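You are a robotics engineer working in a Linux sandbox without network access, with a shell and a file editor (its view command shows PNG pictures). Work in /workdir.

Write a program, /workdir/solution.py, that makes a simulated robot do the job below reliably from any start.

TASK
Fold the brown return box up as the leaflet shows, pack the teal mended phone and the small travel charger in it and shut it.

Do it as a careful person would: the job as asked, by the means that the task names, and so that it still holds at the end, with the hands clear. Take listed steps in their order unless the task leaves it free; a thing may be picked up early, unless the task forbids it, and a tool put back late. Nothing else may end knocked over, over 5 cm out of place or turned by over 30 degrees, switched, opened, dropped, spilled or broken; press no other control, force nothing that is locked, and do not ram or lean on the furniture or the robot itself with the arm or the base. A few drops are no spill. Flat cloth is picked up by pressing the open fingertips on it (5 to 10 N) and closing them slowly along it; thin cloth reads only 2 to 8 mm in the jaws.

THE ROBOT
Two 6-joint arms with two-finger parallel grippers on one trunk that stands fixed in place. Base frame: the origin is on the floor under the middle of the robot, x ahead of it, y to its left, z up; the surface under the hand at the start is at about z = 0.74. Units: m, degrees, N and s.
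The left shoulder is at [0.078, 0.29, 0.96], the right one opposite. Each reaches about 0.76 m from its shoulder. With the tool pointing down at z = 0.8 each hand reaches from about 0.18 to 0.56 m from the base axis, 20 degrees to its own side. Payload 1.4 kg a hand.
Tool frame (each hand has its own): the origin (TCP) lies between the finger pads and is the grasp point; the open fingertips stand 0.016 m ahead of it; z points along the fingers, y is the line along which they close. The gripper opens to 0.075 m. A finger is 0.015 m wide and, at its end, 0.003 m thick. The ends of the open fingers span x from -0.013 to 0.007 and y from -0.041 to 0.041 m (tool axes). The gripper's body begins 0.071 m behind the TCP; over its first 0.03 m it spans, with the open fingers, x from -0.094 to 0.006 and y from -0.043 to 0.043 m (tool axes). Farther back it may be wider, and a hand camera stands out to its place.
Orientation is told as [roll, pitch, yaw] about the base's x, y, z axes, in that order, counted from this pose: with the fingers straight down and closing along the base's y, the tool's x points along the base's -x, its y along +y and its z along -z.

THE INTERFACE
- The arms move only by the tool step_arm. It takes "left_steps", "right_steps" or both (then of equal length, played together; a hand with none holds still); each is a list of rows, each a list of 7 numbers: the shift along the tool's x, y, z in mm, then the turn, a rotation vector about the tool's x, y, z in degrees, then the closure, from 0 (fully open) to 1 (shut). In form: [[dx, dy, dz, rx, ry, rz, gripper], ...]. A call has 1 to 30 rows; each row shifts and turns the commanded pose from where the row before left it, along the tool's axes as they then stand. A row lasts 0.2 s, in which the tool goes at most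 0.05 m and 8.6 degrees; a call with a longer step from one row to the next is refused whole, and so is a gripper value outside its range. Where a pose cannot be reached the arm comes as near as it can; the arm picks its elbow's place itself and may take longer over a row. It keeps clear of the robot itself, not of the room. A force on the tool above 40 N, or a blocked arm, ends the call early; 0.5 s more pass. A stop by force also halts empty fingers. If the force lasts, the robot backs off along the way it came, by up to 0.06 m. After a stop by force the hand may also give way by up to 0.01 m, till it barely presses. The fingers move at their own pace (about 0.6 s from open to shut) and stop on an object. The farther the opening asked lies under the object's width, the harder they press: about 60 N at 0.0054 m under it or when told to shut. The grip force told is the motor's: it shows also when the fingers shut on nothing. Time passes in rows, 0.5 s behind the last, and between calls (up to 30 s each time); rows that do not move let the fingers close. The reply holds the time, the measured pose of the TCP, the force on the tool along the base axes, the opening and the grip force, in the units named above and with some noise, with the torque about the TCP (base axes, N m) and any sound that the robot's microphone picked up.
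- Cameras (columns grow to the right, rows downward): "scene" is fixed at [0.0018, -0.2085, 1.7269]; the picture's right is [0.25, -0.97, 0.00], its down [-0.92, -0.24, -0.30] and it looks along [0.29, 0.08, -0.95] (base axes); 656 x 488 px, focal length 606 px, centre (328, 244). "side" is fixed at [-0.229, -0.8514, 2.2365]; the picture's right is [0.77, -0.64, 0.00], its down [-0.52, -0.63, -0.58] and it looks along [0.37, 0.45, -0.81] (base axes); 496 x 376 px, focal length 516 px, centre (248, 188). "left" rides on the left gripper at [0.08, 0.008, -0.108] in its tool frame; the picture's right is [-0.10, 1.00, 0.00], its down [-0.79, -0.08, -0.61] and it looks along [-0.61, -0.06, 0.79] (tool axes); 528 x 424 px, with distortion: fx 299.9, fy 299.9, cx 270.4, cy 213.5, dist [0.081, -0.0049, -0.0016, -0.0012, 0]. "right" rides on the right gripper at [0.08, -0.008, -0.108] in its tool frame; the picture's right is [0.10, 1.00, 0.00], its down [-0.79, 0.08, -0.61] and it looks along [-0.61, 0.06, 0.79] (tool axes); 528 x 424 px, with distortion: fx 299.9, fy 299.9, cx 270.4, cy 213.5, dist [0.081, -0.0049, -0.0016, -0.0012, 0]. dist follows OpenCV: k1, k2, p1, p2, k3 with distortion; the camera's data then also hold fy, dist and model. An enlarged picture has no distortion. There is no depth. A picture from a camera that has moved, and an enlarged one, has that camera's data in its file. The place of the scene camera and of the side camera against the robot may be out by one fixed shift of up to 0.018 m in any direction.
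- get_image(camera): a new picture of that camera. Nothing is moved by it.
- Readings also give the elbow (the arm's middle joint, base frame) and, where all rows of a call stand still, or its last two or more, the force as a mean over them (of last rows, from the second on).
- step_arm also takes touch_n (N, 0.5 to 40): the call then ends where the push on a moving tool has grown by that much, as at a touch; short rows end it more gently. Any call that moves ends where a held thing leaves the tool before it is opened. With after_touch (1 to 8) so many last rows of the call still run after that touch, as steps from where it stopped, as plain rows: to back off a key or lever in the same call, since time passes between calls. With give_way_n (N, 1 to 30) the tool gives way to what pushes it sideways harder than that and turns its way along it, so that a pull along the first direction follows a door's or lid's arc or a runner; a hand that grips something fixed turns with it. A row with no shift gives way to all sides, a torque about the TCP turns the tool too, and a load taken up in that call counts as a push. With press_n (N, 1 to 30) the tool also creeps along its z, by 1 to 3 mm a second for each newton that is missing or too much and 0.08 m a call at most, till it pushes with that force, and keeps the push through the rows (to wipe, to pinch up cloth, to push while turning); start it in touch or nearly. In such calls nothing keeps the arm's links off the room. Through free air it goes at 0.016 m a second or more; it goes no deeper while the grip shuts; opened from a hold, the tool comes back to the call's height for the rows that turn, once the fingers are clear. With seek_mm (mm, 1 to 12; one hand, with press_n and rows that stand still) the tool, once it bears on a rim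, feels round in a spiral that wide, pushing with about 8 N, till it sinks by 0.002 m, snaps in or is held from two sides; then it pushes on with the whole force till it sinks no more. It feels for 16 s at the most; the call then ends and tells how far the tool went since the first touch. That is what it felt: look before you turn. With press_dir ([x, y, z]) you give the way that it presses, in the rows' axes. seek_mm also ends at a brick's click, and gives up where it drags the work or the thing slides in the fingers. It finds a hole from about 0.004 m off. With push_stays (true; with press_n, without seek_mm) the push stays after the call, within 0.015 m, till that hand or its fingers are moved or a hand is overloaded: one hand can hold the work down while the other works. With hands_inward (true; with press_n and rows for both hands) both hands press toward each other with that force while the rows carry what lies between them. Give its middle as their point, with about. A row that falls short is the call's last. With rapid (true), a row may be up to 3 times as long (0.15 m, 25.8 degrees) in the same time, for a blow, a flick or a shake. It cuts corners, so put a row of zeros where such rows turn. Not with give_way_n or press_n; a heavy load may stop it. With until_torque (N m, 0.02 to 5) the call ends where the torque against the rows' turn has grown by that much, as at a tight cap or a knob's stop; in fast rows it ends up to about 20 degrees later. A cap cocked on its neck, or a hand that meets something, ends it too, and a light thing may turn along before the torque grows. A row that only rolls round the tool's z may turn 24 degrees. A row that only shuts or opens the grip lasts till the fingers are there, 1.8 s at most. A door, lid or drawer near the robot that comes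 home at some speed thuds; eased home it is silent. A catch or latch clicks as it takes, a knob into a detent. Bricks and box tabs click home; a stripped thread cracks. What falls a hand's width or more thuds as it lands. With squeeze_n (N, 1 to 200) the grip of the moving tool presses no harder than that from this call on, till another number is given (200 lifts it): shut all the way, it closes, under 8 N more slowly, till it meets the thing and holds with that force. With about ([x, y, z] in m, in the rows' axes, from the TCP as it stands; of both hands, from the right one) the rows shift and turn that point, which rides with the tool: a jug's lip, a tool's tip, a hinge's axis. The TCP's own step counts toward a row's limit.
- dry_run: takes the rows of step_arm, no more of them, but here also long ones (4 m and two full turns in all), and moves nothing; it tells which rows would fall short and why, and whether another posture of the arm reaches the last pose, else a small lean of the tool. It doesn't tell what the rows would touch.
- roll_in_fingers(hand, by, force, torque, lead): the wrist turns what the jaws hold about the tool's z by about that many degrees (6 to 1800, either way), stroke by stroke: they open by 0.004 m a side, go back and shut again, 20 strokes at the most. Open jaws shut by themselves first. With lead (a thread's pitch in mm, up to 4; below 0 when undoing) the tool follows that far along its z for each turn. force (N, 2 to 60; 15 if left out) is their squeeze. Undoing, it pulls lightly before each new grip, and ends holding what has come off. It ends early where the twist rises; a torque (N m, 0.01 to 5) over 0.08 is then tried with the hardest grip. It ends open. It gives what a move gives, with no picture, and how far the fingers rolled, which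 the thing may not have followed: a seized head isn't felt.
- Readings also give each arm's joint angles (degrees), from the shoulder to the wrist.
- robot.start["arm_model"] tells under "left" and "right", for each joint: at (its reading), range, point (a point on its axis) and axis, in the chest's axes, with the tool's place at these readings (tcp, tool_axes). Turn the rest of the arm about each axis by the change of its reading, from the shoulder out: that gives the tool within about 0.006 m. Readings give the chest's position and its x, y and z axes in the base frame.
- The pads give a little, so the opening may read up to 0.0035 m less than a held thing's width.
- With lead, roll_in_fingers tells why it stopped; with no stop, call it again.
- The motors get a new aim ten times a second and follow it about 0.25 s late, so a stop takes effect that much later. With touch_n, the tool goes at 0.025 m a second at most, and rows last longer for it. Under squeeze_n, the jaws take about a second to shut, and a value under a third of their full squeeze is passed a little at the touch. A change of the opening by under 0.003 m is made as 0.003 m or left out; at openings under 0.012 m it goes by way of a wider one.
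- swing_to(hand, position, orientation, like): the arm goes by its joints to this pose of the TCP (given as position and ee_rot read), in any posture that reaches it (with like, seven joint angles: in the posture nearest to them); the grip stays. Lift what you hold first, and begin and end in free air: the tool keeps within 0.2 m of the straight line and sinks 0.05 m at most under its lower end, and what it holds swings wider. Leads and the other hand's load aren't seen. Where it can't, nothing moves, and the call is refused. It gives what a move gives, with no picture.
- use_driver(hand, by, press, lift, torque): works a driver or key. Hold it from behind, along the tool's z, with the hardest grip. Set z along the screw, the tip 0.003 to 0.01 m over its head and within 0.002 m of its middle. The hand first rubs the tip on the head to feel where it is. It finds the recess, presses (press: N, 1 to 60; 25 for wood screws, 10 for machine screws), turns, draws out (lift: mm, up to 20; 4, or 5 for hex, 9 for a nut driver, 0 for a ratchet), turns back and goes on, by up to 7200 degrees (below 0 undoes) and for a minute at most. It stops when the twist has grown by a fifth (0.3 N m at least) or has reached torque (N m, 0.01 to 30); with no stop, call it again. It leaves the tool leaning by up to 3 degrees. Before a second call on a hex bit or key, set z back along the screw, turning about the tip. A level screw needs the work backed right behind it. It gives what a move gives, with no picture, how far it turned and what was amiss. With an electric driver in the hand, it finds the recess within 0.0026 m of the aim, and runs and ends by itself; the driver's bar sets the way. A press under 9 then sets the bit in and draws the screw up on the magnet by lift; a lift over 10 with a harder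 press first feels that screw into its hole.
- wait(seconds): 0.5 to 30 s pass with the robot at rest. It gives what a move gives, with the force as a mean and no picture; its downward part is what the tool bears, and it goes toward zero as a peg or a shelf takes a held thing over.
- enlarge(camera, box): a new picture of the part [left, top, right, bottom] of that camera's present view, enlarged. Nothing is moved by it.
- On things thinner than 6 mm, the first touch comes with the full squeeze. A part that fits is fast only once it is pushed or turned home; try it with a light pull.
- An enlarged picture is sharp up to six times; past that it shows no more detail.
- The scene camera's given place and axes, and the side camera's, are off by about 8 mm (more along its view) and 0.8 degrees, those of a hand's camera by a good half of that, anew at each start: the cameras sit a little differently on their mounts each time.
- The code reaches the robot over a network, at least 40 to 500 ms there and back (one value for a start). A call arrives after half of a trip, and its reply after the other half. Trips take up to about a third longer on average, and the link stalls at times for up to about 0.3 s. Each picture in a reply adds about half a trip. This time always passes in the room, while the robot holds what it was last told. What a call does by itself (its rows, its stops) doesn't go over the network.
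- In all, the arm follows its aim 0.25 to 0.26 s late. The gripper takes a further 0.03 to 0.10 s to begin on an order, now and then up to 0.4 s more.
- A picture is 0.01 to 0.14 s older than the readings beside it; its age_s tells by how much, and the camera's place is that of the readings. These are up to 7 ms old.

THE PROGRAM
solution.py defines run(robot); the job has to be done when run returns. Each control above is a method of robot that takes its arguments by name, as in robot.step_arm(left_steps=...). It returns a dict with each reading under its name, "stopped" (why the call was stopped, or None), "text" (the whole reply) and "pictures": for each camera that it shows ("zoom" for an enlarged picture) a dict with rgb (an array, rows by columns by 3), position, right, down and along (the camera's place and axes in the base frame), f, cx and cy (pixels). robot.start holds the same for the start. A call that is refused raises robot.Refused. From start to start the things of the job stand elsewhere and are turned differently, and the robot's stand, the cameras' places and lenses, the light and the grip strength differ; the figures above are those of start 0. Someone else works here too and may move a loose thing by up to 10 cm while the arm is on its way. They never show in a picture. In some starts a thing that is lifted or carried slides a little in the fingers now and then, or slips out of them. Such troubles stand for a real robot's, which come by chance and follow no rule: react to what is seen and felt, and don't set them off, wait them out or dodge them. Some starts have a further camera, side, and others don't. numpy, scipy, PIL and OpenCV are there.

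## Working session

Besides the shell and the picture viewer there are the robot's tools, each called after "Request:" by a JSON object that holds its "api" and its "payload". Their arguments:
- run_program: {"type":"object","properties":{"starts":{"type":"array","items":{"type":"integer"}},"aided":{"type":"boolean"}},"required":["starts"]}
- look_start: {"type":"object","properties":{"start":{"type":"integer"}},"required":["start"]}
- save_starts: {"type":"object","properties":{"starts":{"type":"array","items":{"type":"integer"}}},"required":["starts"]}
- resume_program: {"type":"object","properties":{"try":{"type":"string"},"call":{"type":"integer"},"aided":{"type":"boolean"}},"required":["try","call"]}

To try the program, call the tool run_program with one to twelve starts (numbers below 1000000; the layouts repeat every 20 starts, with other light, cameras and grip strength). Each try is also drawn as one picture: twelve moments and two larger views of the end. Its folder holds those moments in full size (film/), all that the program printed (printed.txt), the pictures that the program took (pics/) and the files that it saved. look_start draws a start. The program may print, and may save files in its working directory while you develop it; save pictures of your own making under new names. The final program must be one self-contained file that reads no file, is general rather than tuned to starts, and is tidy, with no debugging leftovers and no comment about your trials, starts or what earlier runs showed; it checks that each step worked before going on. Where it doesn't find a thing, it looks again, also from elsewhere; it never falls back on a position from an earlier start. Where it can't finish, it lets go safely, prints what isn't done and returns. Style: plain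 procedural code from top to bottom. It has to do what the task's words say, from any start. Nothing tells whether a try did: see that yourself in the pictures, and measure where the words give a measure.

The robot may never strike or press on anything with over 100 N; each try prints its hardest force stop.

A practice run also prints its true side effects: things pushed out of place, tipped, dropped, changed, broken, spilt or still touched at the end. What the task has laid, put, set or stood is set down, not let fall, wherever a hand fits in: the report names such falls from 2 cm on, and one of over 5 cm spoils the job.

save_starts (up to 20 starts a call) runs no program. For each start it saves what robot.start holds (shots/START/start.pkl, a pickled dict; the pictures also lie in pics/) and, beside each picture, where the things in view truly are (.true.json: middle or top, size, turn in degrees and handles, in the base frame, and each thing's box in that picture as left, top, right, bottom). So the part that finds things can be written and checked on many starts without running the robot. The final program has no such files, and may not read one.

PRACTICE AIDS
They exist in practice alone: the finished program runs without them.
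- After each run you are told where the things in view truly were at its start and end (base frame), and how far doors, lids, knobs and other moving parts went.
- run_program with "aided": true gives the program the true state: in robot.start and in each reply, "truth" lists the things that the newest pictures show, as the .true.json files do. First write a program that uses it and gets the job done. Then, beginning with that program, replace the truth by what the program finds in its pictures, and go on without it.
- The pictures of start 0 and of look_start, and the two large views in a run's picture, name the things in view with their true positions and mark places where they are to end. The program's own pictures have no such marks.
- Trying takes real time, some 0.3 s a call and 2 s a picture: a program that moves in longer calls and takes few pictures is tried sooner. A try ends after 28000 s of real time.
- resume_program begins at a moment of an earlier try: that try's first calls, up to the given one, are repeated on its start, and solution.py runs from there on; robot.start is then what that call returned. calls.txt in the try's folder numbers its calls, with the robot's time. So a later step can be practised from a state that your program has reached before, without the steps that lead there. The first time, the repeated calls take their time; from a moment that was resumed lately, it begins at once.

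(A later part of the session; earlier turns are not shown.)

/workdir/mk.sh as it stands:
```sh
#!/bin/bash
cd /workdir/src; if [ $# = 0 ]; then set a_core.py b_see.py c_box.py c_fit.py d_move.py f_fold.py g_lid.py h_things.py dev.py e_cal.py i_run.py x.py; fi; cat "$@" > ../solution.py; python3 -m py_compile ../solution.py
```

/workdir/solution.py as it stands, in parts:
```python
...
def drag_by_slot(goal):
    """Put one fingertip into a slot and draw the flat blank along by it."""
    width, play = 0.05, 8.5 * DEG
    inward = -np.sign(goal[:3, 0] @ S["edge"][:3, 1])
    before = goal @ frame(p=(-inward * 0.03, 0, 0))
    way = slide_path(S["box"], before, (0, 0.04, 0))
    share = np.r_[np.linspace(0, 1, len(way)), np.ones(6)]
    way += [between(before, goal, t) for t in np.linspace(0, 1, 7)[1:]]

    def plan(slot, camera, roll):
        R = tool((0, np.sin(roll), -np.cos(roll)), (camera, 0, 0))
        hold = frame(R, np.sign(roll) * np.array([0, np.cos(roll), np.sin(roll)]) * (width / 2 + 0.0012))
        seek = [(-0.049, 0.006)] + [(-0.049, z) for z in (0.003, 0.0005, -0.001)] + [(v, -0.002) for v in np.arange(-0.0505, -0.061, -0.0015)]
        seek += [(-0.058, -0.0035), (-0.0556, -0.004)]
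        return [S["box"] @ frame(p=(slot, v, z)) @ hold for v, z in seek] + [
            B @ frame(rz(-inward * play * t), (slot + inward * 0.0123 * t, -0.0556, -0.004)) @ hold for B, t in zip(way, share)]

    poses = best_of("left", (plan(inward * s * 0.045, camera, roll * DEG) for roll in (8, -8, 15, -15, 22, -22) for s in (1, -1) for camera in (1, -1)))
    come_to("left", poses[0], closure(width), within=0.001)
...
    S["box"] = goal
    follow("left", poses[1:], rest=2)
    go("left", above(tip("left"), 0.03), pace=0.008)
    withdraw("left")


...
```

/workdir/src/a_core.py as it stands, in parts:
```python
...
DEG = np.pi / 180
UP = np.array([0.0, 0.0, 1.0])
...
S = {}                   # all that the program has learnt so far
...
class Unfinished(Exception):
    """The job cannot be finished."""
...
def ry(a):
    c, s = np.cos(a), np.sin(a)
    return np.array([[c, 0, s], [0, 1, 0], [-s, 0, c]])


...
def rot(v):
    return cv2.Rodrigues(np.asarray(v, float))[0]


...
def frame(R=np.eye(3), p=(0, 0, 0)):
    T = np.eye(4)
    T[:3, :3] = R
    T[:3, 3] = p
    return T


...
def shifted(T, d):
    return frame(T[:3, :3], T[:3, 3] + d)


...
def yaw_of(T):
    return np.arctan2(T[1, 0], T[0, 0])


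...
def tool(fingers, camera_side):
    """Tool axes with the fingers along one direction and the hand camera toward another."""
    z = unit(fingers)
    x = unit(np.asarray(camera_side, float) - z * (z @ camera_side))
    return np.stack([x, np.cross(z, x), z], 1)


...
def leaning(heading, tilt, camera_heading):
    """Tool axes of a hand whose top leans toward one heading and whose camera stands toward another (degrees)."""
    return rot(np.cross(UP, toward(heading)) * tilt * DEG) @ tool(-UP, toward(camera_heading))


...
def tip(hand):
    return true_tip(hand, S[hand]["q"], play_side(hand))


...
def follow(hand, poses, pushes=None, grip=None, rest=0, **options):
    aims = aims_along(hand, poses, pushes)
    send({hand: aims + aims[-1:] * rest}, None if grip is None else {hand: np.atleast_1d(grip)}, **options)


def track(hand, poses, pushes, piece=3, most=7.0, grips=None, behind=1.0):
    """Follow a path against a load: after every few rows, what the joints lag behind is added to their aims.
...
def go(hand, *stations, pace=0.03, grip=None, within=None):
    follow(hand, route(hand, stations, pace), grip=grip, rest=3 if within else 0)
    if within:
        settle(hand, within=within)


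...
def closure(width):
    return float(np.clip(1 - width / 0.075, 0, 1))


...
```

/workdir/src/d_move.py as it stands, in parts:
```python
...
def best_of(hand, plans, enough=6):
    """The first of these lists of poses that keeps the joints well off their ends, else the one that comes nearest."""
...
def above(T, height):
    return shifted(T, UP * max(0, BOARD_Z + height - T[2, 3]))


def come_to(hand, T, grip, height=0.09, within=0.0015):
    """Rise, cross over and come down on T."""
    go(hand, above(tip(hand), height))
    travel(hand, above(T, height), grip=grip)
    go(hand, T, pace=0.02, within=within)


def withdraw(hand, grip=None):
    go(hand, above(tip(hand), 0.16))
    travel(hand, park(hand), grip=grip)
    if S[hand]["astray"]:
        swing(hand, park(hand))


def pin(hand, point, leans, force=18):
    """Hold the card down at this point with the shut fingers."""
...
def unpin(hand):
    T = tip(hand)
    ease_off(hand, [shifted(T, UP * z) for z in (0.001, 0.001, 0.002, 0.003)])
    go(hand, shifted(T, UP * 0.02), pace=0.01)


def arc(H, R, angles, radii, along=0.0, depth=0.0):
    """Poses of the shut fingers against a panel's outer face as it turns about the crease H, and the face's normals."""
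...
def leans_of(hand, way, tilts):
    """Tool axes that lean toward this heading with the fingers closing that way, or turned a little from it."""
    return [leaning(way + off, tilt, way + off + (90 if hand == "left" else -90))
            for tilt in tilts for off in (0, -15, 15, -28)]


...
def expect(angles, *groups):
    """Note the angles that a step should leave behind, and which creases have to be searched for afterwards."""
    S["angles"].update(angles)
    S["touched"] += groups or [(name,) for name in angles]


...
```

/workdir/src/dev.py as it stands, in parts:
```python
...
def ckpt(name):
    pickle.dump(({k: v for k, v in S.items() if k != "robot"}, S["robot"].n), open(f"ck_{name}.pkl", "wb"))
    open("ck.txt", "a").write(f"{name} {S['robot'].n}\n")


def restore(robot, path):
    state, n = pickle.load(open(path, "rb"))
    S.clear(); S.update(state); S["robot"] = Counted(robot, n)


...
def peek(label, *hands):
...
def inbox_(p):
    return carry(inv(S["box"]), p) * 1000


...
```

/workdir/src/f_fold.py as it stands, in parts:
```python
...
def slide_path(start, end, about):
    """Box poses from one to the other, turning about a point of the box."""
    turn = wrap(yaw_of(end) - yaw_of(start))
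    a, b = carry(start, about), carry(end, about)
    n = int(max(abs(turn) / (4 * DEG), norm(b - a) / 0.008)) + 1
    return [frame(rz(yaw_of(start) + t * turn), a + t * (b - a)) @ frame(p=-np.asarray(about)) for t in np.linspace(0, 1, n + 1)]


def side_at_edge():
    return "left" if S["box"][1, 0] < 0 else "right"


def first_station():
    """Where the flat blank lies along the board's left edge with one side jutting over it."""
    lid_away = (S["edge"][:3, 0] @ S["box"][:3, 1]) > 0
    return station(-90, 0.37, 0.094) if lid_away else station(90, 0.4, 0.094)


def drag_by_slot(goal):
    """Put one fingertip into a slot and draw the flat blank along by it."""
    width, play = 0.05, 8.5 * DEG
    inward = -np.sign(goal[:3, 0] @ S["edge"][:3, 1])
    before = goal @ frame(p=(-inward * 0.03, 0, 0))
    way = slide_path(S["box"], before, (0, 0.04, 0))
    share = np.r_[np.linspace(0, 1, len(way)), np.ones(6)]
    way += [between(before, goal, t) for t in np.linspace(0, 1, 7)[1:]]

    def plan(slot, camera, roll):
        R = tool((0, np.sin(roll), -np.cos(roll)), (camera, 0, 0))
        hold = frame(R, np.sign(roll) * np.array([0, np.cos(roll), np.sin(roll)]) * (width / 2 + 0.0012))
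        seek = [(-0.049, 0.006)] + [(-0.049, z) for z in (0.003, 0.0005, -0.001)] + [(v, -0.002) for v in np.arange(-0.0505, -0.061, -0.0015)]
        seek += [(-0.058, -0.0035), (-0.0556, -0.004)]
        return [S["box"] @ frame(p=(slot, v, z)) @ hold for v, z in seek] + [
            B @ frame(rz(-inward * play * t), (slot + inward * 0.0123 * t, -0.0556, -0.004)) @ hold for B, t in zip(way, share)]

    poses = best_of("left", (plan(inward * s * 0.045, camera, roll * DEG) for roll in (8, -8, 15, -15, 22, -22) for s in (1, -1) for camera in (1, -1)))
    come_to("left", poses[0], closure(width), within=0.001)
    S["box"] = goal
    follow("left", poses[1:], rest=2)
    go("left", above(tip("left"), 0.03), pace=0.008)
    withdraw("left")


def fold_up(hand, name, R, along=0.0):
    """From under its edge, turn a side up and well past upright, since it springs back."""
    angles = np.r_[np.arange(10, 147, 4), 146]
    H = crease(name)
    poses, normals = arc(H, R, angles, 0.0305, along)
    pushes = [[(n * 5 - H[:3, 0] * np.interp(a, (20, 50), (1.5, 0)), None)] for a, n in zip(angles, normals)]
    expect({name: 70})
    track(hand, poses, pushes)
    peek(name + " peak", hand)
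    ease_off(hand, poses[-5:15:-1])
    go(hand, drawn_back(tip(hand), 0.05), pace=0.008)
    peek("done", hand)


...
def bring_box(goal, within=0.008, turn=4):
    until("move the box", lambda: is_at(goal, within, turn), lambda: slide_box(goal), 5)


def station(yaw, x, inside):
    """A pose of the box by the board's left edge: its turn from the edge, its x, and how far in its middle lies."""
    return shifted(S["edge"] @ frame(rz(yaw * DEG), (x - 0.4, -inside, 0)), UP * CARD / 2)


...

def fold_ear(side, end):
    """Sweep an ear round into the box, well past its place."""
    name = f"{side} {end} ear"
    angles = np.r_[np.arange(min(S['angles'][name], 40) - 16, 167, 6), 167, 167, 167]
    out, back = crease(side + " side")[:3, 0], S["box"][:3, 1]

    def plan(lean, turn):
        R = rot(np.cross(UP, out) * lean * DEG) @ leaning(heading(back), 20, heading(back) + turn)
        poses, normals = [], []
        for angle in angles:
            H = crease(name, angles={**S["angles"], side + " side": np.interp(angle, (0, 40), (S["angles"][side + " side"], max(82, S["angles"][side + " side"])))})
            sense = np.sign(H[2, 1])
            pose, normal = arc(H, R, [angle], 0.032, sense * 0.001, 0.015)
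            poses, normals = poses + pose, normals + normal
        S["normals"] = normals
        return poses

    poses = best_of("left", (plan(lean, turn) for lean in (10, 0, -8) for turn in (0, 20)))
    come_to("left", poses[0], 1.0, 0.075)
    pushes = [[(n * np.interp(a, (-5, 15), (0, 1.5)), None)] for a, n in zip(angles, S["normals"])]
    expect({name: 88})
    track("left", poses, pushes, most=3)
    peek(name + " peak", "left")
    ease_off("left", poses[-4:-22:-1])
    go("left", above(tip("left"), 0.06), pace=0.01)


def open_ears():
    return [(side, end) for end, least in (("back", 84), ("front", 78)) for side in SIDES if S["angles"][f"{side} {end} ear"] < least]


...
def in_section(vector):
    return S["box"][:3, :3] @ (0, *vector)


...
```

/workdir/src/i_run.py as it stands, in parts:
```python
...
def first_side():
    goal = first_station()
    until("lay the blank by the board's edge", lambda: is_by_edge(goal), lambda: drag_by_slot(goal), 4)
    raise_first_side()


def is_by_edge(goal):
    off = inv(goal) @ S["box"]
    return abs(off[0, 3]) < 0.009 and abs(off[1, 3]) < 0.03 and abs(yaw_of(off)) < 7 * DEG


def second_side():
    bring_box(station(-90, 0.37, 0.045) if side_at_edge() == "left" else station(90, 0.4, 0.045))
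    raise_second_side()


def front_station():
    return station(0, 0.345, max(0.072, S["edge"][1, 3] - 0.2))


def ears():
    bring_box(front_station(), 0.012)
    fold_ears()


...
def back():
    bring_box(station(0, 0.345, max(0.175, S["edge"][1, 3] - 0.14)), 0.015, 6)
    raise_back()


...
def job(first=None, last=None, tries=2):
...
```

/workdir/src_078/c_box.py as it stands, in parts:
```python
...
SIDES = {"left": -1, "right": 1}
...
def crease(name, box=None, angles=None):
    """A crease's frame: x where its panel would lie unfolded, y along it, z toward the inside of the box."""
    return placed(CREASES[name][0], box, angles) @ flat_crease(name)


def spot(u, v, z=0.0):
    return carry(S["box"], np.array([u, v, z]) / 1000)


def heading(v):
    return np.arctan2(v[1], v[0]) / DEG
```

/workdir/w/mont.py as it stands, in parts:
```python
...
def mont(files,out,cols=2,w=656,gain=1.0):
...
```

Request:
{"api": "run_program", "payload": {"starts": [6,0,1], "aided": true}}

```text
start 6: the program ran to its end; ended at 485 s after 313 calls; force stops 0; side effects: none; picture: runs/080_start6/film.png
truly, at the start (base frame, m): brown return box middle [0.405, 0.143, 0.747], turned -92.0 degrees; teal mended phone middle [0.484, -0.181, 0.754], turned -107.0 degrees; brown return box inside top [0.407, 0.143, 0.749], turned -92.0 degrees; small travel charger middle [0.29, -0.237, 0.757], turned 96.0 degrees; brown return box left front ear middle [0.327, 0.247, 0.747], turned to -0.0 degrees (shut 90.0, open 0.0); brown return box left side middle [0.409, 0.244, 0.747], turned to -0.0 degrees (shut 90.0, open 0.0); brown return box inner wall middle [0.278, 0.148, 0.747], turned to 0.0 degrees (shut 90.0, open 0.0); brown return box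 left back ear middle [0.489, 0.241, 0.747], turned to 0.0 degrees (shut 90.0, open 0.0); brown return box wall top middle [0.301, 0.147, 0.747], turned to 0.0 degrees (shut 90.0, open 0.0); brown return box front wall middle [0.324, 0.146, 0.747], turned to -0.0 degrees (shut 90.0, open 0.0)
truly, at the end (base frame, m): brown return box middle [0.344, 0.145, 0.748], turned 3.0 degrees; teal mended phone middle [0.484, -0.18, 0.754], turned -107.0 degrees; brown return box inside top [0.344, 0.146, 0.749], turned 3.0 degrees; small travel charger middle [0.29, -0.236, 0.757], turned 96.0 degrees; brown return box lid flap middle [0.33, 0.373, 0.744], turned to -0.0 degrees (shut 90.0, open 0.0); brown return box left lid wing middle [0.243, 0.299, 0.746], turned to 1.0 degrees (shut 90.0, open 0.0); brown return box lid middle [0.335, 0.302, 0.746], turned to -1.2 degrees (shut 90.0, open 0.0); brown return box left back ear middle [0.269, 0.2, 0.775], turned to 84.9 degrees (shut 90.0, open 0.0); brown return box right lid wing middle [0.426, 0.31, 0.746], turned to 0.0 degrees (shut 90.0, open 0.0); brown return box back wall middle [0.339, 0.226, 0.747], turned to -0.3 degrees (shut 90.0, open 0.0); brown return box right back ear middle [0.408, 0.208, 0.774], turned to 86.7 degrees (shut 90.0, open 0.0); brown return box left side middle [0.253, 0.139, 0.765], turned to 61.5 degrees (shut 90.0, open 0.0); brown return box left front ear middle [0.278, 0.081, 0.776], turned to 86.0 degrees (shut 90.0, open 0.0); brown return box right side middle [0.432, 0.15, 0.766], turned to 68.9 degrees (shut 90.0, open 0.0)
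truly, parts that move: brown return box left front ear turns from 90 (shut) to 0 (open) degrees: -0 at the start, -1.3 to 157.8 on the way, 86 at the end; brown return box left side turns from 90 (shut) to 0 (open) degrees: -0 at the start, -0 to 134.6 on the way, 61.5 at the end; brown return box inner wall turns from 90 (shut) to 0 (open) degrees: 0 at the start, 0 to 0.9 on the way, 0.2 at the end; brown return box left back ear turns from 90 (shut) to 0 (open) degrees: 0 at the start, -1.3 to 158.3 on the way, 84.9 at the end; brown return box wall top turns from 90 (shut) to 0 (open) degrees: 0 at the start, -0.2 to 0.2 on the way, -0.2 at the end; brown return box front wall turns from 90 (shut) to 0 (open) degrees: -0 at the start, -1.5 to 1.7 on the way, 0 at the end; brown return box right front ear turns from 90 (shut) to 0 (open) degrees: -0 at the start, -4.8 to 153.2 on the way, 82.6 at the end; brown return box right side turns from 90 (shut) to 0 (open) degrees: 0 at the start, 0 to 132.3 on the way, 68.9 at the end
cal 0.62 2.2 [(7, 5), (7, 5)] edge 0.216 3
49 lay the blank by the board's edge: m98/100 at 379,123,-91 err -1,-0,0
84 first: m98/100 at 385,118,-89 err -0,0,0 Lside 72(72)
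102 move the box: m99/100 at 370,171,-87 err -1,-0,0
144 second: m98/100 at 373,180,-89 err -1,-0,0 Rside 70
162 move the box: m99/100 at 344,146,2 err -1,0,-0
268 ears: m96/100 at 345,147,3 err -1,-1,0 Lside 62(63) LfrE 86(86) LbkE 55(55) RfrE 84 RbkE 63(64)
313 ears: m97/100 at 351,147,4 err -1,-1,1 LbkE 84(85) RbkE 86(87)
NOT DONE: could not ears

start 0: the program ran to its end; ended at 189 s after 87 calls; force stops 0; side effects: none; picture: runs/080_start0/film.png
truly, at the start (base frame, m): brown return box middle [0.461, 0.104, 0.747], turned 41.0 degrees; teal mended phone middle [0.468, -0.189, 0.754], turned 89.0 degrees; brown return box inside top [0.46, 0.105, 0.749], turned 41.0 degrees; small travel charger middle [0.251, -0.179, 0.757], turned -36.0 degrees; brown return box left lid wing middle [0.287, 0.165, 0.747], turned to 0.0 degrees (shut 90.0, open 0.0); brown return box left back ear middle [0.332, 0.099, 0.747], turned to 0.0 degrees (shut 90.0, open 0.0); brown return box lid middle [0.358, 0.223, 0.747], turned to -0.0 degrees (shut 90.0, open 0.0); brown return box back wall middle [0.408, 0.165, 0.747], turned to -0.0 degrees (shut 90.0, open 0.0); brown return box lid flap middle [0.311, 0.277, 0.747], turned to -0.0 degrees (shut 90.0, open 0.0); brown return box left side middle [0.384, 0.037, 0.747], turned to -0.0 degrees (shut 90.0, open 0.0); brown return box right lid wing middle [0.425, 0.284, 0.747], turned to 0.0 degrees (shut 90.0, open 0.0); brown return box right back ear middle [0.484, 0.23, 0.747], turned to 0.0 degrees (shut 90.0, open 0.0); brown return box left front ear middle [0.438, -0.025, 0.747], turned to -0.0 degrees (shut 90.0, open 0.0); brown return box right side middle [0.537, 0.17, 0.747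], turned to 0.0 degrees (shut 90.0, open 0.0); brown return box front wall middle [0.514, 0.042, 0.747], turned to -0.0 degrees (shut 90.0, open 0.0); brown return box wall top middle [0.529, 0.025, 0.747], turned to 0.0 degrees (shut 90.0, open 0.0)
truly, at the end (base frame, m): brown return box middle [0.46, 0.103, 0.747], turned 41.0 degrees; teal mended phone middle [0.468, -0.189, 0.754], turned 89.0 degrees; brown return box inside top [0.459, 0.104, 0.749], turned 41.0 degrees; small travel charger middle [0.251, -0.179, 0.757], turned -36.0 degrees; brown return box lid flap middle [0.31, 0.276, 0.747], turned to -0.0 degrees (shut 90.0, open 0.0); brown return box right lid wing middle [0.425, 0.284, 0.747], turned to -0.0 degrees (shut 90.0, open 0.0); brown return box lid middle [0.357, 0.222, 0.747], turned to -0.0 degrees (shut 90.0, open 0.0); brown return box left lid wing middle [0.286, 0.164, 0.747], turned to 0.0 degrees (shut 90.0, open 0.0); brown return box right back ear middle [0.484, 0.23, 0.747], turned to -0.0 degrees (shut 90.0, open 0.0); brown return box back wall middle [0.407, 0.165, 0.747], turned to 0.0 degrees (shut 90.0, open 0.0); brown return box left back ear middle [0.331, 0.098, 0.747], turned to 0.0 degrees (shut 90.0, open 0.0); leaflet middle [0.617, -0.302, 0.879], turned -93.0 degrees
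truly, parts that move: brown return box left lid wing turns from 90 (shut) to 0 (open) degrees: 0 at the start, 0 to 0 on the way, 0 at the end; brown return box left back ear turns from 90 (shut) to 0 (open) degrees: 0 at the start, 0 to 0 on the way, 0 at the end; brown return box lid turns from 90 (shut) to 0 (open) degrees: -0 at the start, -0 to -0 on the way, -0 at the end; brown return box back wall turns from 90 (shut) to 0 (open) degrees: -0 at the start, -0 to -0 on the way, 0 at the end; brown return box lid flap turns from 90 (shut) to 0 (open) degrees: -0 at the start, -0 to -0 on the way, -0 at the end; brown return box left side turns from 90 (shut) to 0 (open) degrees: -0 at the start, -0 to -0 on the way, 0 at the end; brown return box right lid wing turns from 90 (shut) to 0 (open) degrees: 0 at the start, 0 to 0 on the way, -0 at the end; brown return box right back ear turns from 90 (shut) to 0 (open) degrees: 0 at the start, 0 to 0 on the way, -0 at the end
cal 0.78 3.0 [(7, 3), (7, 7)] edge 0.199 -2
50 lay the blank by the board's edge: m100/84 at 453,107,41 err 0,1,0
61 lay the blank by the board's edge: m99/83 at 453,107,41 err 0,0,0
74 lay the blank by the board's edge: m98/84 at 453,106,41 err 0,0,0
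87 lay the blank by the board's edge: m99/84 at 453,107,41 err -0,1,0
NOT DONE: could not lay the blank by the board's edge

start 1: the program ran to its end; ended at 166 s after 86 calls; force stops 0; side effects: none; picture: runs/080_start1/film.png
truly, at the start (base frame, m): brown return box middle [0.468, 0.18, 0.747], turned -55.0 degrees; teal mended phone middle [0.472, -0.236, 0.754], turned 148.0 degrees; brown return box inside top [0.469, 0.181, 0.749], turned -55.0 degrees; small travel charger middle [0.416, -0.12, 0.757], turned -45.0 degrees; brown return box left side middle [0.41, 0.263, 0.747], turned to -0.0 degrees (shut 90.0, open 0.0); brown return box left front ear middle [0.342, 0.215, 0.747], turned to -0.0 degrees (shut 90.0, open 0.0); brown return box left back ear middle [0.476, 0.309, 0.747], turned to 0.0 degrees (shut 90.0, open 0.0); brown return box left lid wing middle [0.546, 0.346, 0.747], turned to 0.0 degrees (shut 90.0, open 0.0); brown return box front wall middle [0.401, 0.133, 0.747], turned to -0.0 degrees (shut 90.0, open 0.0); brown return box back wall middle [0.534, 0.227, 0.747], turned to -0.0 degrees (shut 90.0, open 0.0); brown return box wall top middle [0.382, 0.12, 0.747], turned to 0.0 degrees (shut 90.0, open 0.0); brown return box inner wall middle [0.364, 0.107, 0.747], turned to 0.0 degrees (shut 90.0, open 0.0); brown return box lid middle [0.596, 0.27, 0.747], turned to -0.0 degrees (shut 90.0, open 0.0)
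truly, at the end (base frame, m): brown return box middle [0.382, 0.135, 0.747], turned -95.0 degrees; teal mended phone middle [0.472, -0.236, 0.754], turned 148.0 degrees; brown return box inside top [0.384, 0.135, 0.749], turned -95.0 degrees; small travel charger middle [0.416, -0.12, 0.757], turned -45.0 degrees; brown return box left front ear middle [0.308, 0.242, 0.747], turned to 0.0 degrees (shut 90.0, open 0.0); brown return box left side middle [0.39, 0.236, 0.747], turned to 0.0 degrees (shut 90.0, open 0.0); brown return box inner wall middle [0.256, 0.145, 0.747], turned to -0.0 degrees (shut 90.0, open 0.0); brown return box wall top middle [0.278, 0.144, 0.747], turned to -0.1 degrees (shut 90.0, open 0.0); brown return box front wall middle [0.301, 0.142, 0.747], turned to 0.0 degrees (shut 90.0, open 0.0); brown return box left back ear middle [0.47, 0.229, 0.747], turned to -0.0 degrees (shut 90.0, open 0.0)
truly, parts that move: brown return box left side turns from 90 (shut) to 0 (open) degrees: -0 at the start, -0 to -0 on the way, 0 at the end; brown return box left front ear turns from 90 (shut) to 0 (open) degrees: -0 at the start, -0 to 0.1 on the way, 0 at the end; brown return box left back ear turns from 90 (shut) to 0 (open) degrees: 0 at the start, 0 to 0 on the way, -0 at the end; brown return box left lid wing turns from 90 (shut) to 0 (open) degrees: 0 at the start, 0 to 0 on the way, 0 at the end; brown return box front wall turns from 90 (shut) to 0 (open) degrees: -0 at the start, -0.4 to -0 on the way, 0 at the end; brown return box back wall turns from 90 (shut) to 0 (open) degrees: -0 at the start, -0 to -0 on the way, -0 at the end; brown return box wall top turns from 90 (shut) to 0 (open) degrees: 0 at the start, -0.1 to 0 on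 the way, -0.1 at the end; brown return box inner wall turns from 90 (shut) to 0 (open) degrees: 0 at the start, 0 to 0 on the way, -0 at the end
cal 0.78 2.6 [(7, 3), (7, 5)] edge 0.243 0
50 lay the blank by the board's edge: m99/100 at 369,136,-91 err -0,-0,0
62 lay the blank by the board's edge: m99/100 at 369,137,-91 err 0,-0,-0
74 lay the blank by the board's edge: m99/100 at 369,127,-93 err 0,-1,1
86 lay the blank by the board's edge: m99/100 at 372,137,-95 err 0,-0,0
NOT DONE: could not lay the blank by the board's edge
```

```bash
cd /workdir; cat runs/080_start0/ck.txt; python3 - <<'E'
p='src/f_fold.py'; s=open(p).read()
s=s.replace('''    S["box"] = goal
    follow("left", poses[1:], rest=2)
''','''    peek("slot0", "left"); print(np.round(tip("left")[:3, :3], 2), S["left"]["q"] / DEG, inbox_(poses[0][:3, 3]))
    for i in range(1, 14, 3):
        follow("left", poses[i:i + 3], rest=1)
        peek("slot", "left"); print(inbox_(poses[i + 2][:3, 3]))
    raise Unfinished("x")
    S["box"] = goal
    follow("left", poses[1:], rest=2)
''')
open('/tmp/f_dbg.py','w').write(s)
E
cat > src/x.py <<'E'


def run(robot):
    restore(robot, "/workdir/runs/080_start0/ck_cal.pkl")
    S["peeks"] = ["slot"]
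    job()
E
cd src; cat a_core.py b_see.py c_box.py c_fit.py d_move.py /tmp/f_dbg.py g_lid.py h_things.py dev.py e_cal.py i_run.py x.py > ../solution.py
```

```text
cal 37
```

Request:
{"api": "resume_program", "payload": {"try": "080_start0", "call": 37, "aided": true}}

```text
start 0: the program ran to its end; ended at 94 s after 18 calls; force stops 0; side effects: return box is still touched; picture: runs/081_start0/film.png
truly, at the start (base frame, m): brown return box middle [0.461, 0.104, 0.747], turned 41.0 degrees; teal mended phone middle [0.468, -0.189, 0.754], turned 89.0 degrees; brown return box inside top [0.46, 0.105, 0.749], turned 41.0 degrees; small travel charger middle [0.251, -0.179, 0.757], turned -36.0 degrees; brown return box left lid wing middle [0.287, 0.165, 0.747], turned to 0.0 degrees (shut 90.0, open 0.0); brown return box left back ear middle [0.332, 0.099, 0.747], turned to 0.0 degrees (shut 90.0, open 0.0); brown return box lid middle [0.358, 0.223, 0.747], turned to -0.0 degrees (shut 90.0, open 0.0); brown return box back wall middle [0.408, 0.165, 0.747], turned to -0.0 degrees (shut 90.0, open 0.0); brown return box lid flap middle [0.311, 0.277, 0.747], turned to -0.0 degrees (shut 90.0, open 0.0); brown return box left side middle [0.384, 0.037, 0.747], turned to -0.0 degrees (shut 90.0, open 0.0); brown return box right lid wing middle [0.425, 0.284, 0.747], turned to 0.0 degrees (shut 90.0, open 0.0); brown return box right back ear middle [0.484, 0.23, 0.747], turned to 0.0 degrees (shut 90.0, open 0.0); brown return box left front ear middle [0.438, -0.025, 0.747], turned to -0.0 degrees (shut 90.0, open 0.0); brown return box right side middle [0.537, 0.17, 0.747], turned to 0.0 degrees (shut 90.0, open 0.0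); brown return box front wall middle [0.514, 0.042, 0.747], turned to -0.0 degrees (shut 90.0, open 0.0); brown return box wall top middle [0.529, 0.025, 0.747], turned to 0.0 degrees (shut 90.0, open 0.0)
truly, at the end (base frame, m): brown return box middle [0.461, 0.103, 0.747], turned 41.0 degrees; teal mended phone middle [0.468, -0.189, 0.754], turned 89.0 degrees; brown return box inside top [0.46, 0.105, 0.749], turned 41.0 degrees; small travel charger middle [0.251, -0.179, 0.757], turned -36.0 degrees; brown return box left side middle [0.384, 0.037, 0.747], turned to 0.0 degrees (shut 90.0, open 0.0); brown return box front wall middle [0.514, 0.042, 0.747], turned to 0.0 degrees (shut 90.0, open 0.0); brown return box left front ear middle [0.438, -0.025, 0.747], turned to 0.0 degrees (shut 90.0, open 0.0); brown return box wall top middle [0.529, 0.025, 0.747], turned to -0.0 degrees (shut 90.0, open 0.0); brown return box inner wall middle [0.544, 0.008, 0.747], turned to -0.0 degrees (shut 90.0, open 0.0); brown return box back wall middle [0.408, 0.165, 0.747], turned to -0.0 degrees (shut 90.0, open 0.0); brown return box left back ear middle [0.332, 0.098, 0.747], turned to -0.0 degrees (shut 90.0, open 0.0); brown return box right side middle [0.537, 0.17, 0.747], turned to -0.0 degrees (shut 90.0, open 0.0); brown return box right front ear middle [0.591, 0.107, 0.747], turned to 0.0 degrees (shut 90.0, open 0.0); brown return box right back ear middle [0.484, 0.23, 0.747], turned to -0.0 degrees (shut 90.0, open 0.0); brown return box lid middle [0.358, 0.222, 0.747], turned to 0.0 degrees (shut 90.0, open 0.0); brown return box left lid wing middle [0.287, 0.165, 0.747], turned to 0.0 degrees (shut 90.0, open 0.0)
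truly, parts that move: brown return box left lid wing turns from 90 (shut) to 0 (open) degrees: 0 at the start, 0 to 0 on the way, 0 at the end; brown return box left back ear turns from 90 (shut) to 0 (open) degrees: 0 at the start, 0 to 0 on the way, -0 at the end; brown return box lid turns from 90 (shut) to 0 (open) degrees: -0 at the start, -0 to -0 on the way, 0 at the end; brown return box back wall turns from 90 (shut) to 0 (open) degrees: -0 at the start, -0 to -0 on the way, -0 at the end; brown return box lid flap turns from 90 (shut) to 0 (open) degrees: -0 at the start, -0 to -0 on the way, -0 at the end; brown return box left side turns from 90 (shut) to 0 (open) degrees: -0 at the start, -0 to -0 on the way, 0 at the end; brown return box right lid wing turns from 90 (shut) to 0 (open) degrees: 0 at the start, 0 to 0 on the way, 0 at the end; brown return box right back ear turns from 90 (shut) to 0 (open) degrees: 0 at the start, 0 to 0 on the way, -0 at the end
slot0 ltip [-44.8 -23.5  10.6] w 49.9 F [ 2.3 -1.7  0.3] box [0.461, 0.104, 0.747] 41.0 tilt 0 |  
[[ 0.8  0.7 -0.1]
 [ 0.7 -0.8  0.1]
 [-0.  -0.1 -1. ]] [-39.2  54.2  72.   58.3   0.7 101.5] [-45.  -23.1   9.6]
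slot ltip [-47.  -21.5   3.5] w 49.9 F [-0.2  0.1  2.9] box [0.461, 0.104, 0.747] 41.0 tilt 0 |  
[-45.  -23.1   2.6]
slot ltip [-46.2 -21.1   3.8] w 49.9 F [-3.3  1.5  1.9] box [0.461, 0.104, 0.747] 41.0 tilt 0 |  
[-45.  -27.6   1.6]
slot ltip [-45.5 -23.4   3.9] w 49.9 F [-3.7  2.9  2.6] box [0.461, 0.103, 0.747] 41.0 tilt 0 |  
[-45.  -32.1   1.6]
slot ltip [-45.2 -26.    4.1] w 49.9 F [ 1.5 -1.2  1.3] box [0.461, 0.103, 0.747] 41.0 tilt 0 |  
[-45.  -29.7  -0.4]
slot ltip [-48.6 -27.5   3.2] w 49.9 F [-2.6  1.3  1.3] box [0.461, 0.103, 0.747] 41.0 tilt 0 |  
[-46.8 -27.8  -0.4]
NOT DONE: x
```

```bash
cd /workdir; python3 - <<'E'
import cv2,glob,sys
sys.path.insert(0,'w'); from mont import mont
fs=sorted(glob.glob('runs/081_start0/p_*slot*.png'))
mont([cv2.imread(f)[110:290,150:390] for f in fs],'w/m.png',3,480,1.2)
E
```

```text
(no output)
```

View /workdir/w/m.png

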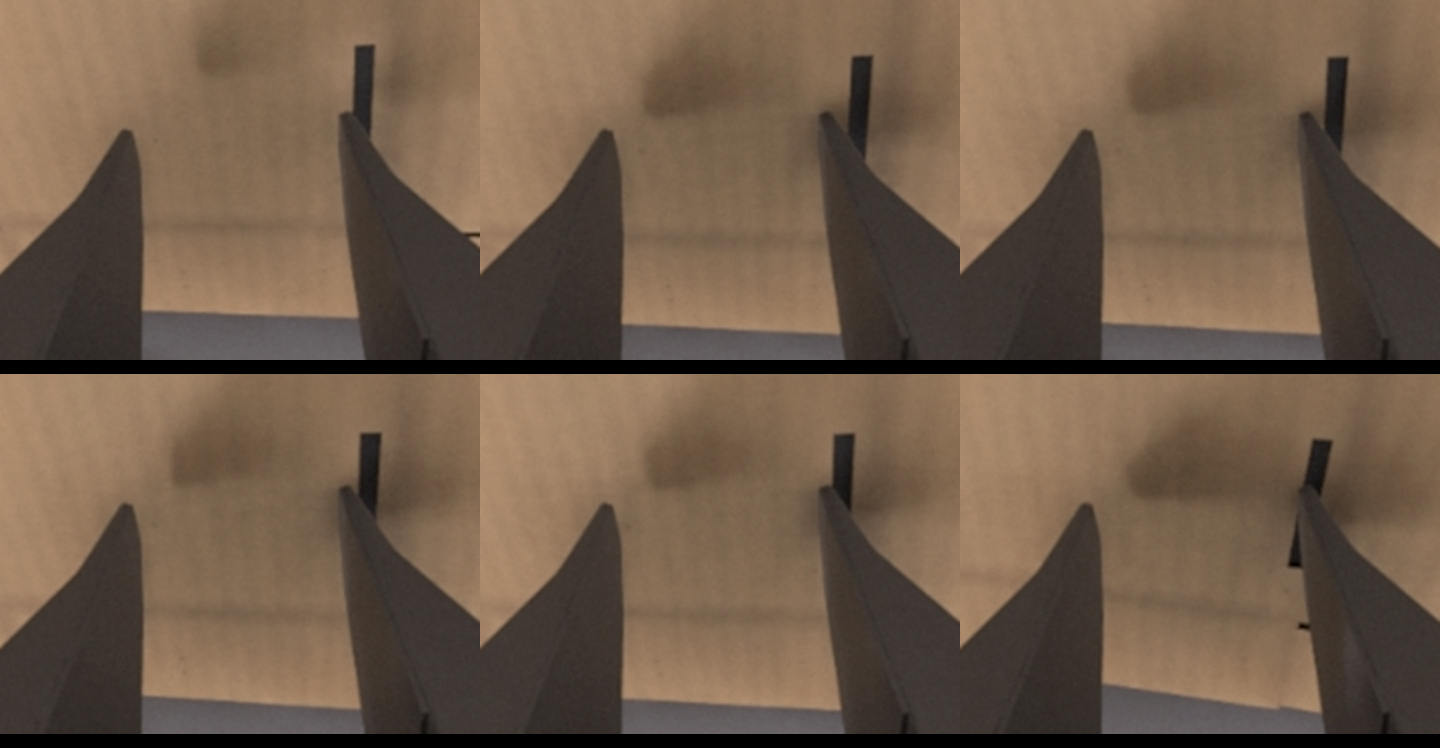

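```bash
cd /workdir; python3 - <<'E'
p='src/f_fold.py'; s=open(p).read()
a=s.index('def first_station():'); b=s.index('def fold_up(')
s=s[:a]+'''def side_station(inside):
    """Where the blank lies along the board's left edge with one side jutting over it."""
    return station(-90, 0.38, inside) if S["edge"][:3, 0] @ S["box"][:3, 1] > 0 else station(90, 0.42, inside)


def drag_by_slot(goal):
    """Slide one fingertip over the card till it drops into a slot, and draw the flat blank along by it."""
    width = 0.05
    sweep = [(-0.051, 0.006), (-0.051, 0.003)] + [(v, 0.001) for v in (-0.051, -0.051)] + [(v, 0) for v in np.linspace(-0.052, -0.064, 9)]
    way = slide_path(S["box"] @ frame(p=(0, -0.006, 0)), goal, (0, 0.04, 0))

    def plan(slot, camera, roll):
        R = tool((0, np.sin(roll), -np.cos(roll)), (camera, 0, 0))
        hold = frame(R, np.sign(roll) * np.array([0, np.cos(roll), np.sin(roll)]) * (width / 2 + 0.0012))
        return [S["box"] @ frame(p=(slot, v, z)) @ hold for v, z in sweep] + [B @ frame(p=(slot, -0.0556, -0.002)) @ hold for B in way]

    poses = best_of("left", (plan(slot, camera, roll * DEG) for roll in (8, -8, 15, -15, 22, -22) for slot in (0.045, -0.045) for camera in (1, -1)))
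    come_to("left", poses[0], closure(width), within=0.001)
    pushes = [[(in_section(force), None)] for force in [(0, 0), (0, -1), (0, -2)] + [(-1.5, -2.5)] * 9]
    track("left", poses[1:len(sweep)], pushes, most=3)
    peek("slot", "left")
    S["box"] = goal
    follow("left", poses[len(sweep):], [[(-UP * 3.5, None)]] * len(way), rest=2)
    unpin("left")
    withdraw("left")


'''+s[b:]
open(p,'w').write(s)
p='src/i_run.py'; s=open(p).read()
s=s.replace("goal = first_station()","goal = side_station(0.075)")
s=s.replace("abs(off[0, 3]) < 0.009 and abs(off[1, 3]) < 0.03 and abs(yaw_of(off)) < 7 * DEG","abs(off[0, 3]) < 0.024 and abs(off[1, 3]) < 0.035 and abs(yaw_of(off)) < 13 * DEG")
s=s.replace('''station(-90, 0.37, 0.045) if side_at_edge() == "left" else station(90, 0.4, 0.045)''','side_station(0.045)')
open(p,'w').write(s)
E
cat > src/x.py <<'E'


def run(robot):
    restore(robot, "/workdir/runs/080_start6/ck_second.pkl")
    bring_box(front_station(), 0.012)
    ckpt("turned")
    S["trace"] = "left"; S["watch"] = ["back ear", "side"]
    pin("right", spot(0, -30, 1.4), leans_of("right", heading(-S["box"][:3, 1]), (48, 55)), 20)
    ckpt("pinned")
    fold_ear("left", "back")
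    fold_ear("right", "back")
E
./mk.sh; cat runs/080_start6/ck.txt
```

```text
cal 37
first 84
second 144
```

Request:
{"api": "resume_program", "payload": {"try": "080_start6", "call": 144, "aided": true}}

```text
start 6: the program ran to its end; ended at 336 s after 90 calls; force stops 0; side effects: return box is still touched; picture: runs/082_start6/film.png
truly, at the start (base frame, m): brown return box middle [0.405, 0.143, 0.747], turned -92.0 degrees; teal mended phone middle [0.484, -0.181, 0.754], turned -107.0 degrees; brown return box inside top [0.407, 0.143, 0.749], turned -92.0 degrees; small travel charger middle [0.29, -0.237, 0.757], turned 96.0 degrees; brown return box left front ear middle [0.327, 0.247, 0.747], turned to -0.0 degrees (shut 90.0, open 0.0); brown return box left side middle [0.409, 0.244, 0.747], turned to -0.0 degrees (shut 90.0, open 0.0); brown return box inner wall middle [0.278, 0.148, 0.747], turned to 0.0 degrees (shut 90.0, open 0.0); brown return box left back ear middle [0.489, 0.241, 0.747], turned to 0.0 degrees (shut 90.0, open 0.0); brown return box wall top middle [0.301, 0.147, 0.747], turned to 0.0 degrees (shut 90.0, open 0.0); brown return box front wall middle [0.324, 0.146, 0.747], turned to -0.0 degrees (shut 90.0, open 0.0)
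truly, at the end (base frame, m): brown return box middle [0.342, 0.137, 0.747], turned 4.0 degrees; teal mended phone middle [0.484, -0.18, 0.754], turned -107.0 degrees; brown return box inside top [0.342, 0.138, 0.749], turned 4.0 degrees; small travel charger middle [0.29, -0.236, 0.757], turned 96.0 degrees; brown return box front wall middle [0.348, 0.056, 0.747], turned to 0.0 degrees (shut 90.0, open 0.0); brown return box right back ear middle [0.408, 0.203, 0.774], turned to 81.4 degrees (shut 90.0, open 0.0); brown return box wall top middle [0.349, 0.033, 0.747], turned to 0.0 degrees (shut 90.0, open 0.0); brown return box right side middle [0.432, 0.142, 0.765], turned to 65.3 degrees (shut 90.0, open 0.0); brown return box inner wall middle [0.35, 0.01, 0.747], turned to -0.0 degrees (shut 90.0, open 0.0); brown return box right front ear middle [0.438, 0.06, 0.765], turned to -1.4 degrees (shut 90.0, open 0.0); brown return box back wall middle [0.337, 0.218, 0.747], turned to -0.0 degrees (shut 90.0, open 0.0); brown return box right lid wing middle [0.423, 0.302, 0.746], turned to 0.0 degrees (shut 90.0, open 0.0); brown return box left side middle [0.254, 0.131, 0.766], turned to 67.3 degrees (shut 90.0, open 0.0); brown return box left front ear middle [0.258, 0.049, 0.765], turned to -1.2 degrees (shut 90.0, open 0.0); brown return box lid middle [0.332, 0.294, 0.746], turned to -0.9 degrees (shut 90.0, open 0.0); brown return box left back ear middle [0.266, 0.203, 0.772], turned to 54.3 degrees (shut 90.0, open 0.0)
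truly, parts that move: brown return box left front ear turns from 90 (shut) to 0 (open) degrees: -0 at the start, -1.3 to -0 on the way, -1.2 at the end; brown return box left side turns from 90 (shut) to 0 (open) degrees: -0 at the start, -0 to 134.6 on the way, 67.3 at the end; brown return box inner wall turns from 90 (shut) to 0 (open) degrees: 0 at the start, 0 to 0 on the way, -0 at the end; brown return box left back ear turns from 90 (shut) to 0 (open) degrees: 0 at the start, -1.3 to 145.4 on the way, 54.3 at the end; brown return box wall top turns from 90 (shut) to 0 (open) degrees: 0 at the start, 0 to 0 on the way, 0 at the end; brown return box front wall turns from 90 (shut) to 0 (open) degrees: -0 at the start, -0 to 1.7 on the way, 0 at the end; brown return box right front ear turns from 90 (shut) to 0 (open) degrees: -0 at the start, -4.9 to -0 on the way, -1.4 at the end; brown return box right side turns from 90 (shut) to 0 (open) degrees: 0 at the start, 0 to 132.3 on the way, 65.3 at the end
162 move the box: m99/100 at 346,147,2 err -1,0,1
w0 [-99.   91.7  14.4] [ 2.8  2.5 -1. ] F [-0.9  0.   0.7] Lside 71, Rside 67
w0 [-88.9  90.3  19.4] [ 4.1 -2.3  0.4] F [-2.6 -0.3 -1. ] Lback ear 8, Lside 81, Rside 66
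w0 [-82.4  90.   22.8] [-1.2 -3.2  1. ] F [-2.5 -0.4  0.5] Lback ear 12, Lside 88, Rside 66
w0 [-74.   89.7  23.2] [-3.7 -1.1 -0. ] F [-3.1  1.6  0.8] Lback ear 19, Lside 95, Rside 66
w0 [-70.2  87.6  23.6] [-9.2  2.8 -0.9] F [-3.5  2.8  1.4] Lback ear 28, Lside 96, Rside 66
w0 [-66.6  86.2  23.8] [-12.8  11.5  -1.7] F [-3.6  5.3  4.1] Lback ear 32, Lside 98, Rside 66
w0 [-64.  84.  23.] [-13.6  20.   -2.9] F [-3.2  9.1  6.8] Lback ear 34, Lside 102, Rside 66
w0 [-63.9  80.6  23.1] [-13.1  28.4  -2.8] F [-3.3 13.6  8.7] Lback ear 36, Lside 103, Rside 66
w0 [-65.5  76.3  23.5] [-9.6 35.8 -1.7] F [ 0.4 15.2 12. ] Lback ear 38, Lside 100, Rside 66
w0 [-62.7  33.1  25.9] [2.9 1.9 2.1] F [0.8 0.6 1. ] Lback ear 145, Lside 74, Rside 66
w0 [-63.9   9.6  25.9] [  8.  -18.6   2.9] F [ 0.7 -0.3  0.7] Lside 67, Lback ear 72, Rside 66
w0 [-67.6  14.1  25. ] [  4.3 -14.1   2. ] F [ 1.  -1.1 -0.5] Lback ear 72, Lside 67, Rside 66
w0 [98.5 91.  14. ] [-0.6  1.6 -2.3] F [ 2.9 -0.7 -0.2] Rside 66, Lside 67, Lback ear 54
w0 [88.5 92.4 18.7] [-1.6  0.7 -1.1] F [ 3.  -0.1 -1.1] Rback ear 11, Rside 72, Lside 67, Lback ear 54
w0 [77.7 90.7 23. ] [-1.1 -0.9  0.7] F [ 3.6  0.6 -0.4] Rback ear 26, Rside 76, Lside 67, Lback ear 54
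w0 [70.5 87.5 25.1] [ 1.7 -1.5  1.7] F [3.4 1.  0.8] Rback ear 37, Rside 78, Lside 67, Lback ear 54
w0 [60.9 79.6 26.3] [ 0.4 -3.9  1.7] F [3.9 1.3 1.3] Rback ear 57, Rside 81, Lside 67, Lback ear 54
w0 [55.4 72.6 26. ] [ 1.6 -1.9  0.5] F [3.6 0.9 0.4] Rback ear 72, Rside 81, Lside 67, Lback ear 54
w0 [53.5 64.7 26.1] [ 3.3 -0.1  0.1] F [ 1.8  0.6 -0.3] Rback ear 87, Rside 81, Lside 67, Lback ear 54
w0 [53.7 54.  26.5] [3.9 0.2 0.4] F [-2.9  2.1  1.3] Rback ear 107, Rside 78, Lside 67, Lback ear 54
w0 [58.4 43.2 25.2] [ 4.6  0.9 -0.3] F [-2.9  1.2  1.9] Rback ear 126, Rside 77, Lside 67, Lback ear 54
w0 [65.7 32.7 23.5] [ 3.1  0.1 -0.7] F [-2.5  1.2  0.6] Rback ear 143, Rside 71, Lside 67, Lback ear 54
w0 [67.6 30.2 23.2] [-0.8  1.2 -0.3] F [-1.4  1.2  0.3] Rback ear 146, Rside 68, Lside 67, Lback ear 54
w0 [68.6 29.8 22.9] [ 0.2  0.8 -0.6] F [-3.2  1.   1.1] Rback ear 146, Rside 66, Lside 67, Lback ear 54
```

```bash
cd /workdir; python3 - <<'E'
p='src/f_fold.py'; s=open(p).read()
a=s.index('def fold_ear('); b=s.index('def open_ears(')
s=s[:a]+'''def fold_ear(side, end):
    """Sweep an ear round into the box with one finger, and pinch it against its side with the other, since it springs back."""
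    name, wall = f"{side} {end} ear", side + " side"
    angles = np.r_[np.arange(min(S["angles"][name], 50) - 16, 166, 6), 168, 168, 168]
    widths = np.interp(angles, (0, 70, 105, 150, 168), (0.014, 0.05, 0.05, 0.028, 0.0105))
    out, rear = crease(wall)[:3, 0], heading(S["box"][:3, 1])
    hinges = [crease(name, angles={wall: np.interp(a, (0, 40), (S["angles"][wall], 80))}) for a in angles]
    normals = [(H @ frame(ry(-a * DEG)))[:3, 2] for H, a in zip(hinges, angles)]

    def plan(lean, turn):
        poses = []
        for H, angle, width in zip(hinges, angles, widths):
            R = rot(np.cross(UP, out) * np.interp(angle, (30, 100), (lean, min(lean, 8))) * DEG)
            R = R @ leaning(rear, 32 if end == "back" else 20, rear + turn)
            radius = np.interp(angle, (40, 100), (0.037, 0.033))
            (T,), _ = arc(H, R, [angle], radius, -np.sign(H[2, 1]) * 0.002, np.interp(angle, (120, 168), (0.012, 0)))
            poses.append(shifted(T, R[:, 1] * np.sign(R[:, 1] @ out) * (width / 2 + 0.0012)))
        return poses

    poses = best_of("left", (plan(lean, turn) for lean in (18, 10, 2, -6) for turn in (0, 15)))
    come_to("left", poses[0], closure(widths[0]), 0.075)
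    pushes = [[(n * np.interp(a, (-5, 15, 130, 165), (0, 2, 2, 0)), None)] for a, n in zip(angles, normals)]
    expect({name: 90}, (name,), (wall,))
    track("left", poses, pushes, most=3, grips=[closure(w) for w in widths], behind=0.01)
    peek(name + " peak", "left")
    follow("left", poses[-4:-18:-1], grip=[closure(w) for w in widths[-4:-18:-1]])
    go("left", above(tip("left"), 0.06), pace=0.01)


'''+s[b:]
s=s.replace('''def open_ears():
    return [(side, end) for end, least in (("back", 84), ("front", 78)) for side in SIDES if S["angles"][f"{side} {end} ear"] < least]''','''def open_ears(least=82):
    return [(side, end) for end in ("back", "front") for side in SIDES if S["angles"][f"{side} {end} ear"] < least]''')
open(p,'w').write(s)
p='src/i_run.py'; s=open(p).read()
s=s.replace('''def ears():
    bring_box(front_station(), 0.012)''','''def ears():
    bring_box(station(0, 0.39, max(0.072, S["edge"][1, 3] - 0.17)), 0.02, 8)''')
open(p,'w').write(s)
E
cat > src/x.py <<'E'


def run(robot):
    restore(robot, "/workdir/runs/080_start6/ck_second.pkl")
    S["peeks"] = ["peak", "capped", "sloped", "squeezed", "press"]
    job("ears")
E
./mk.sh
```

```text
(no output)
```

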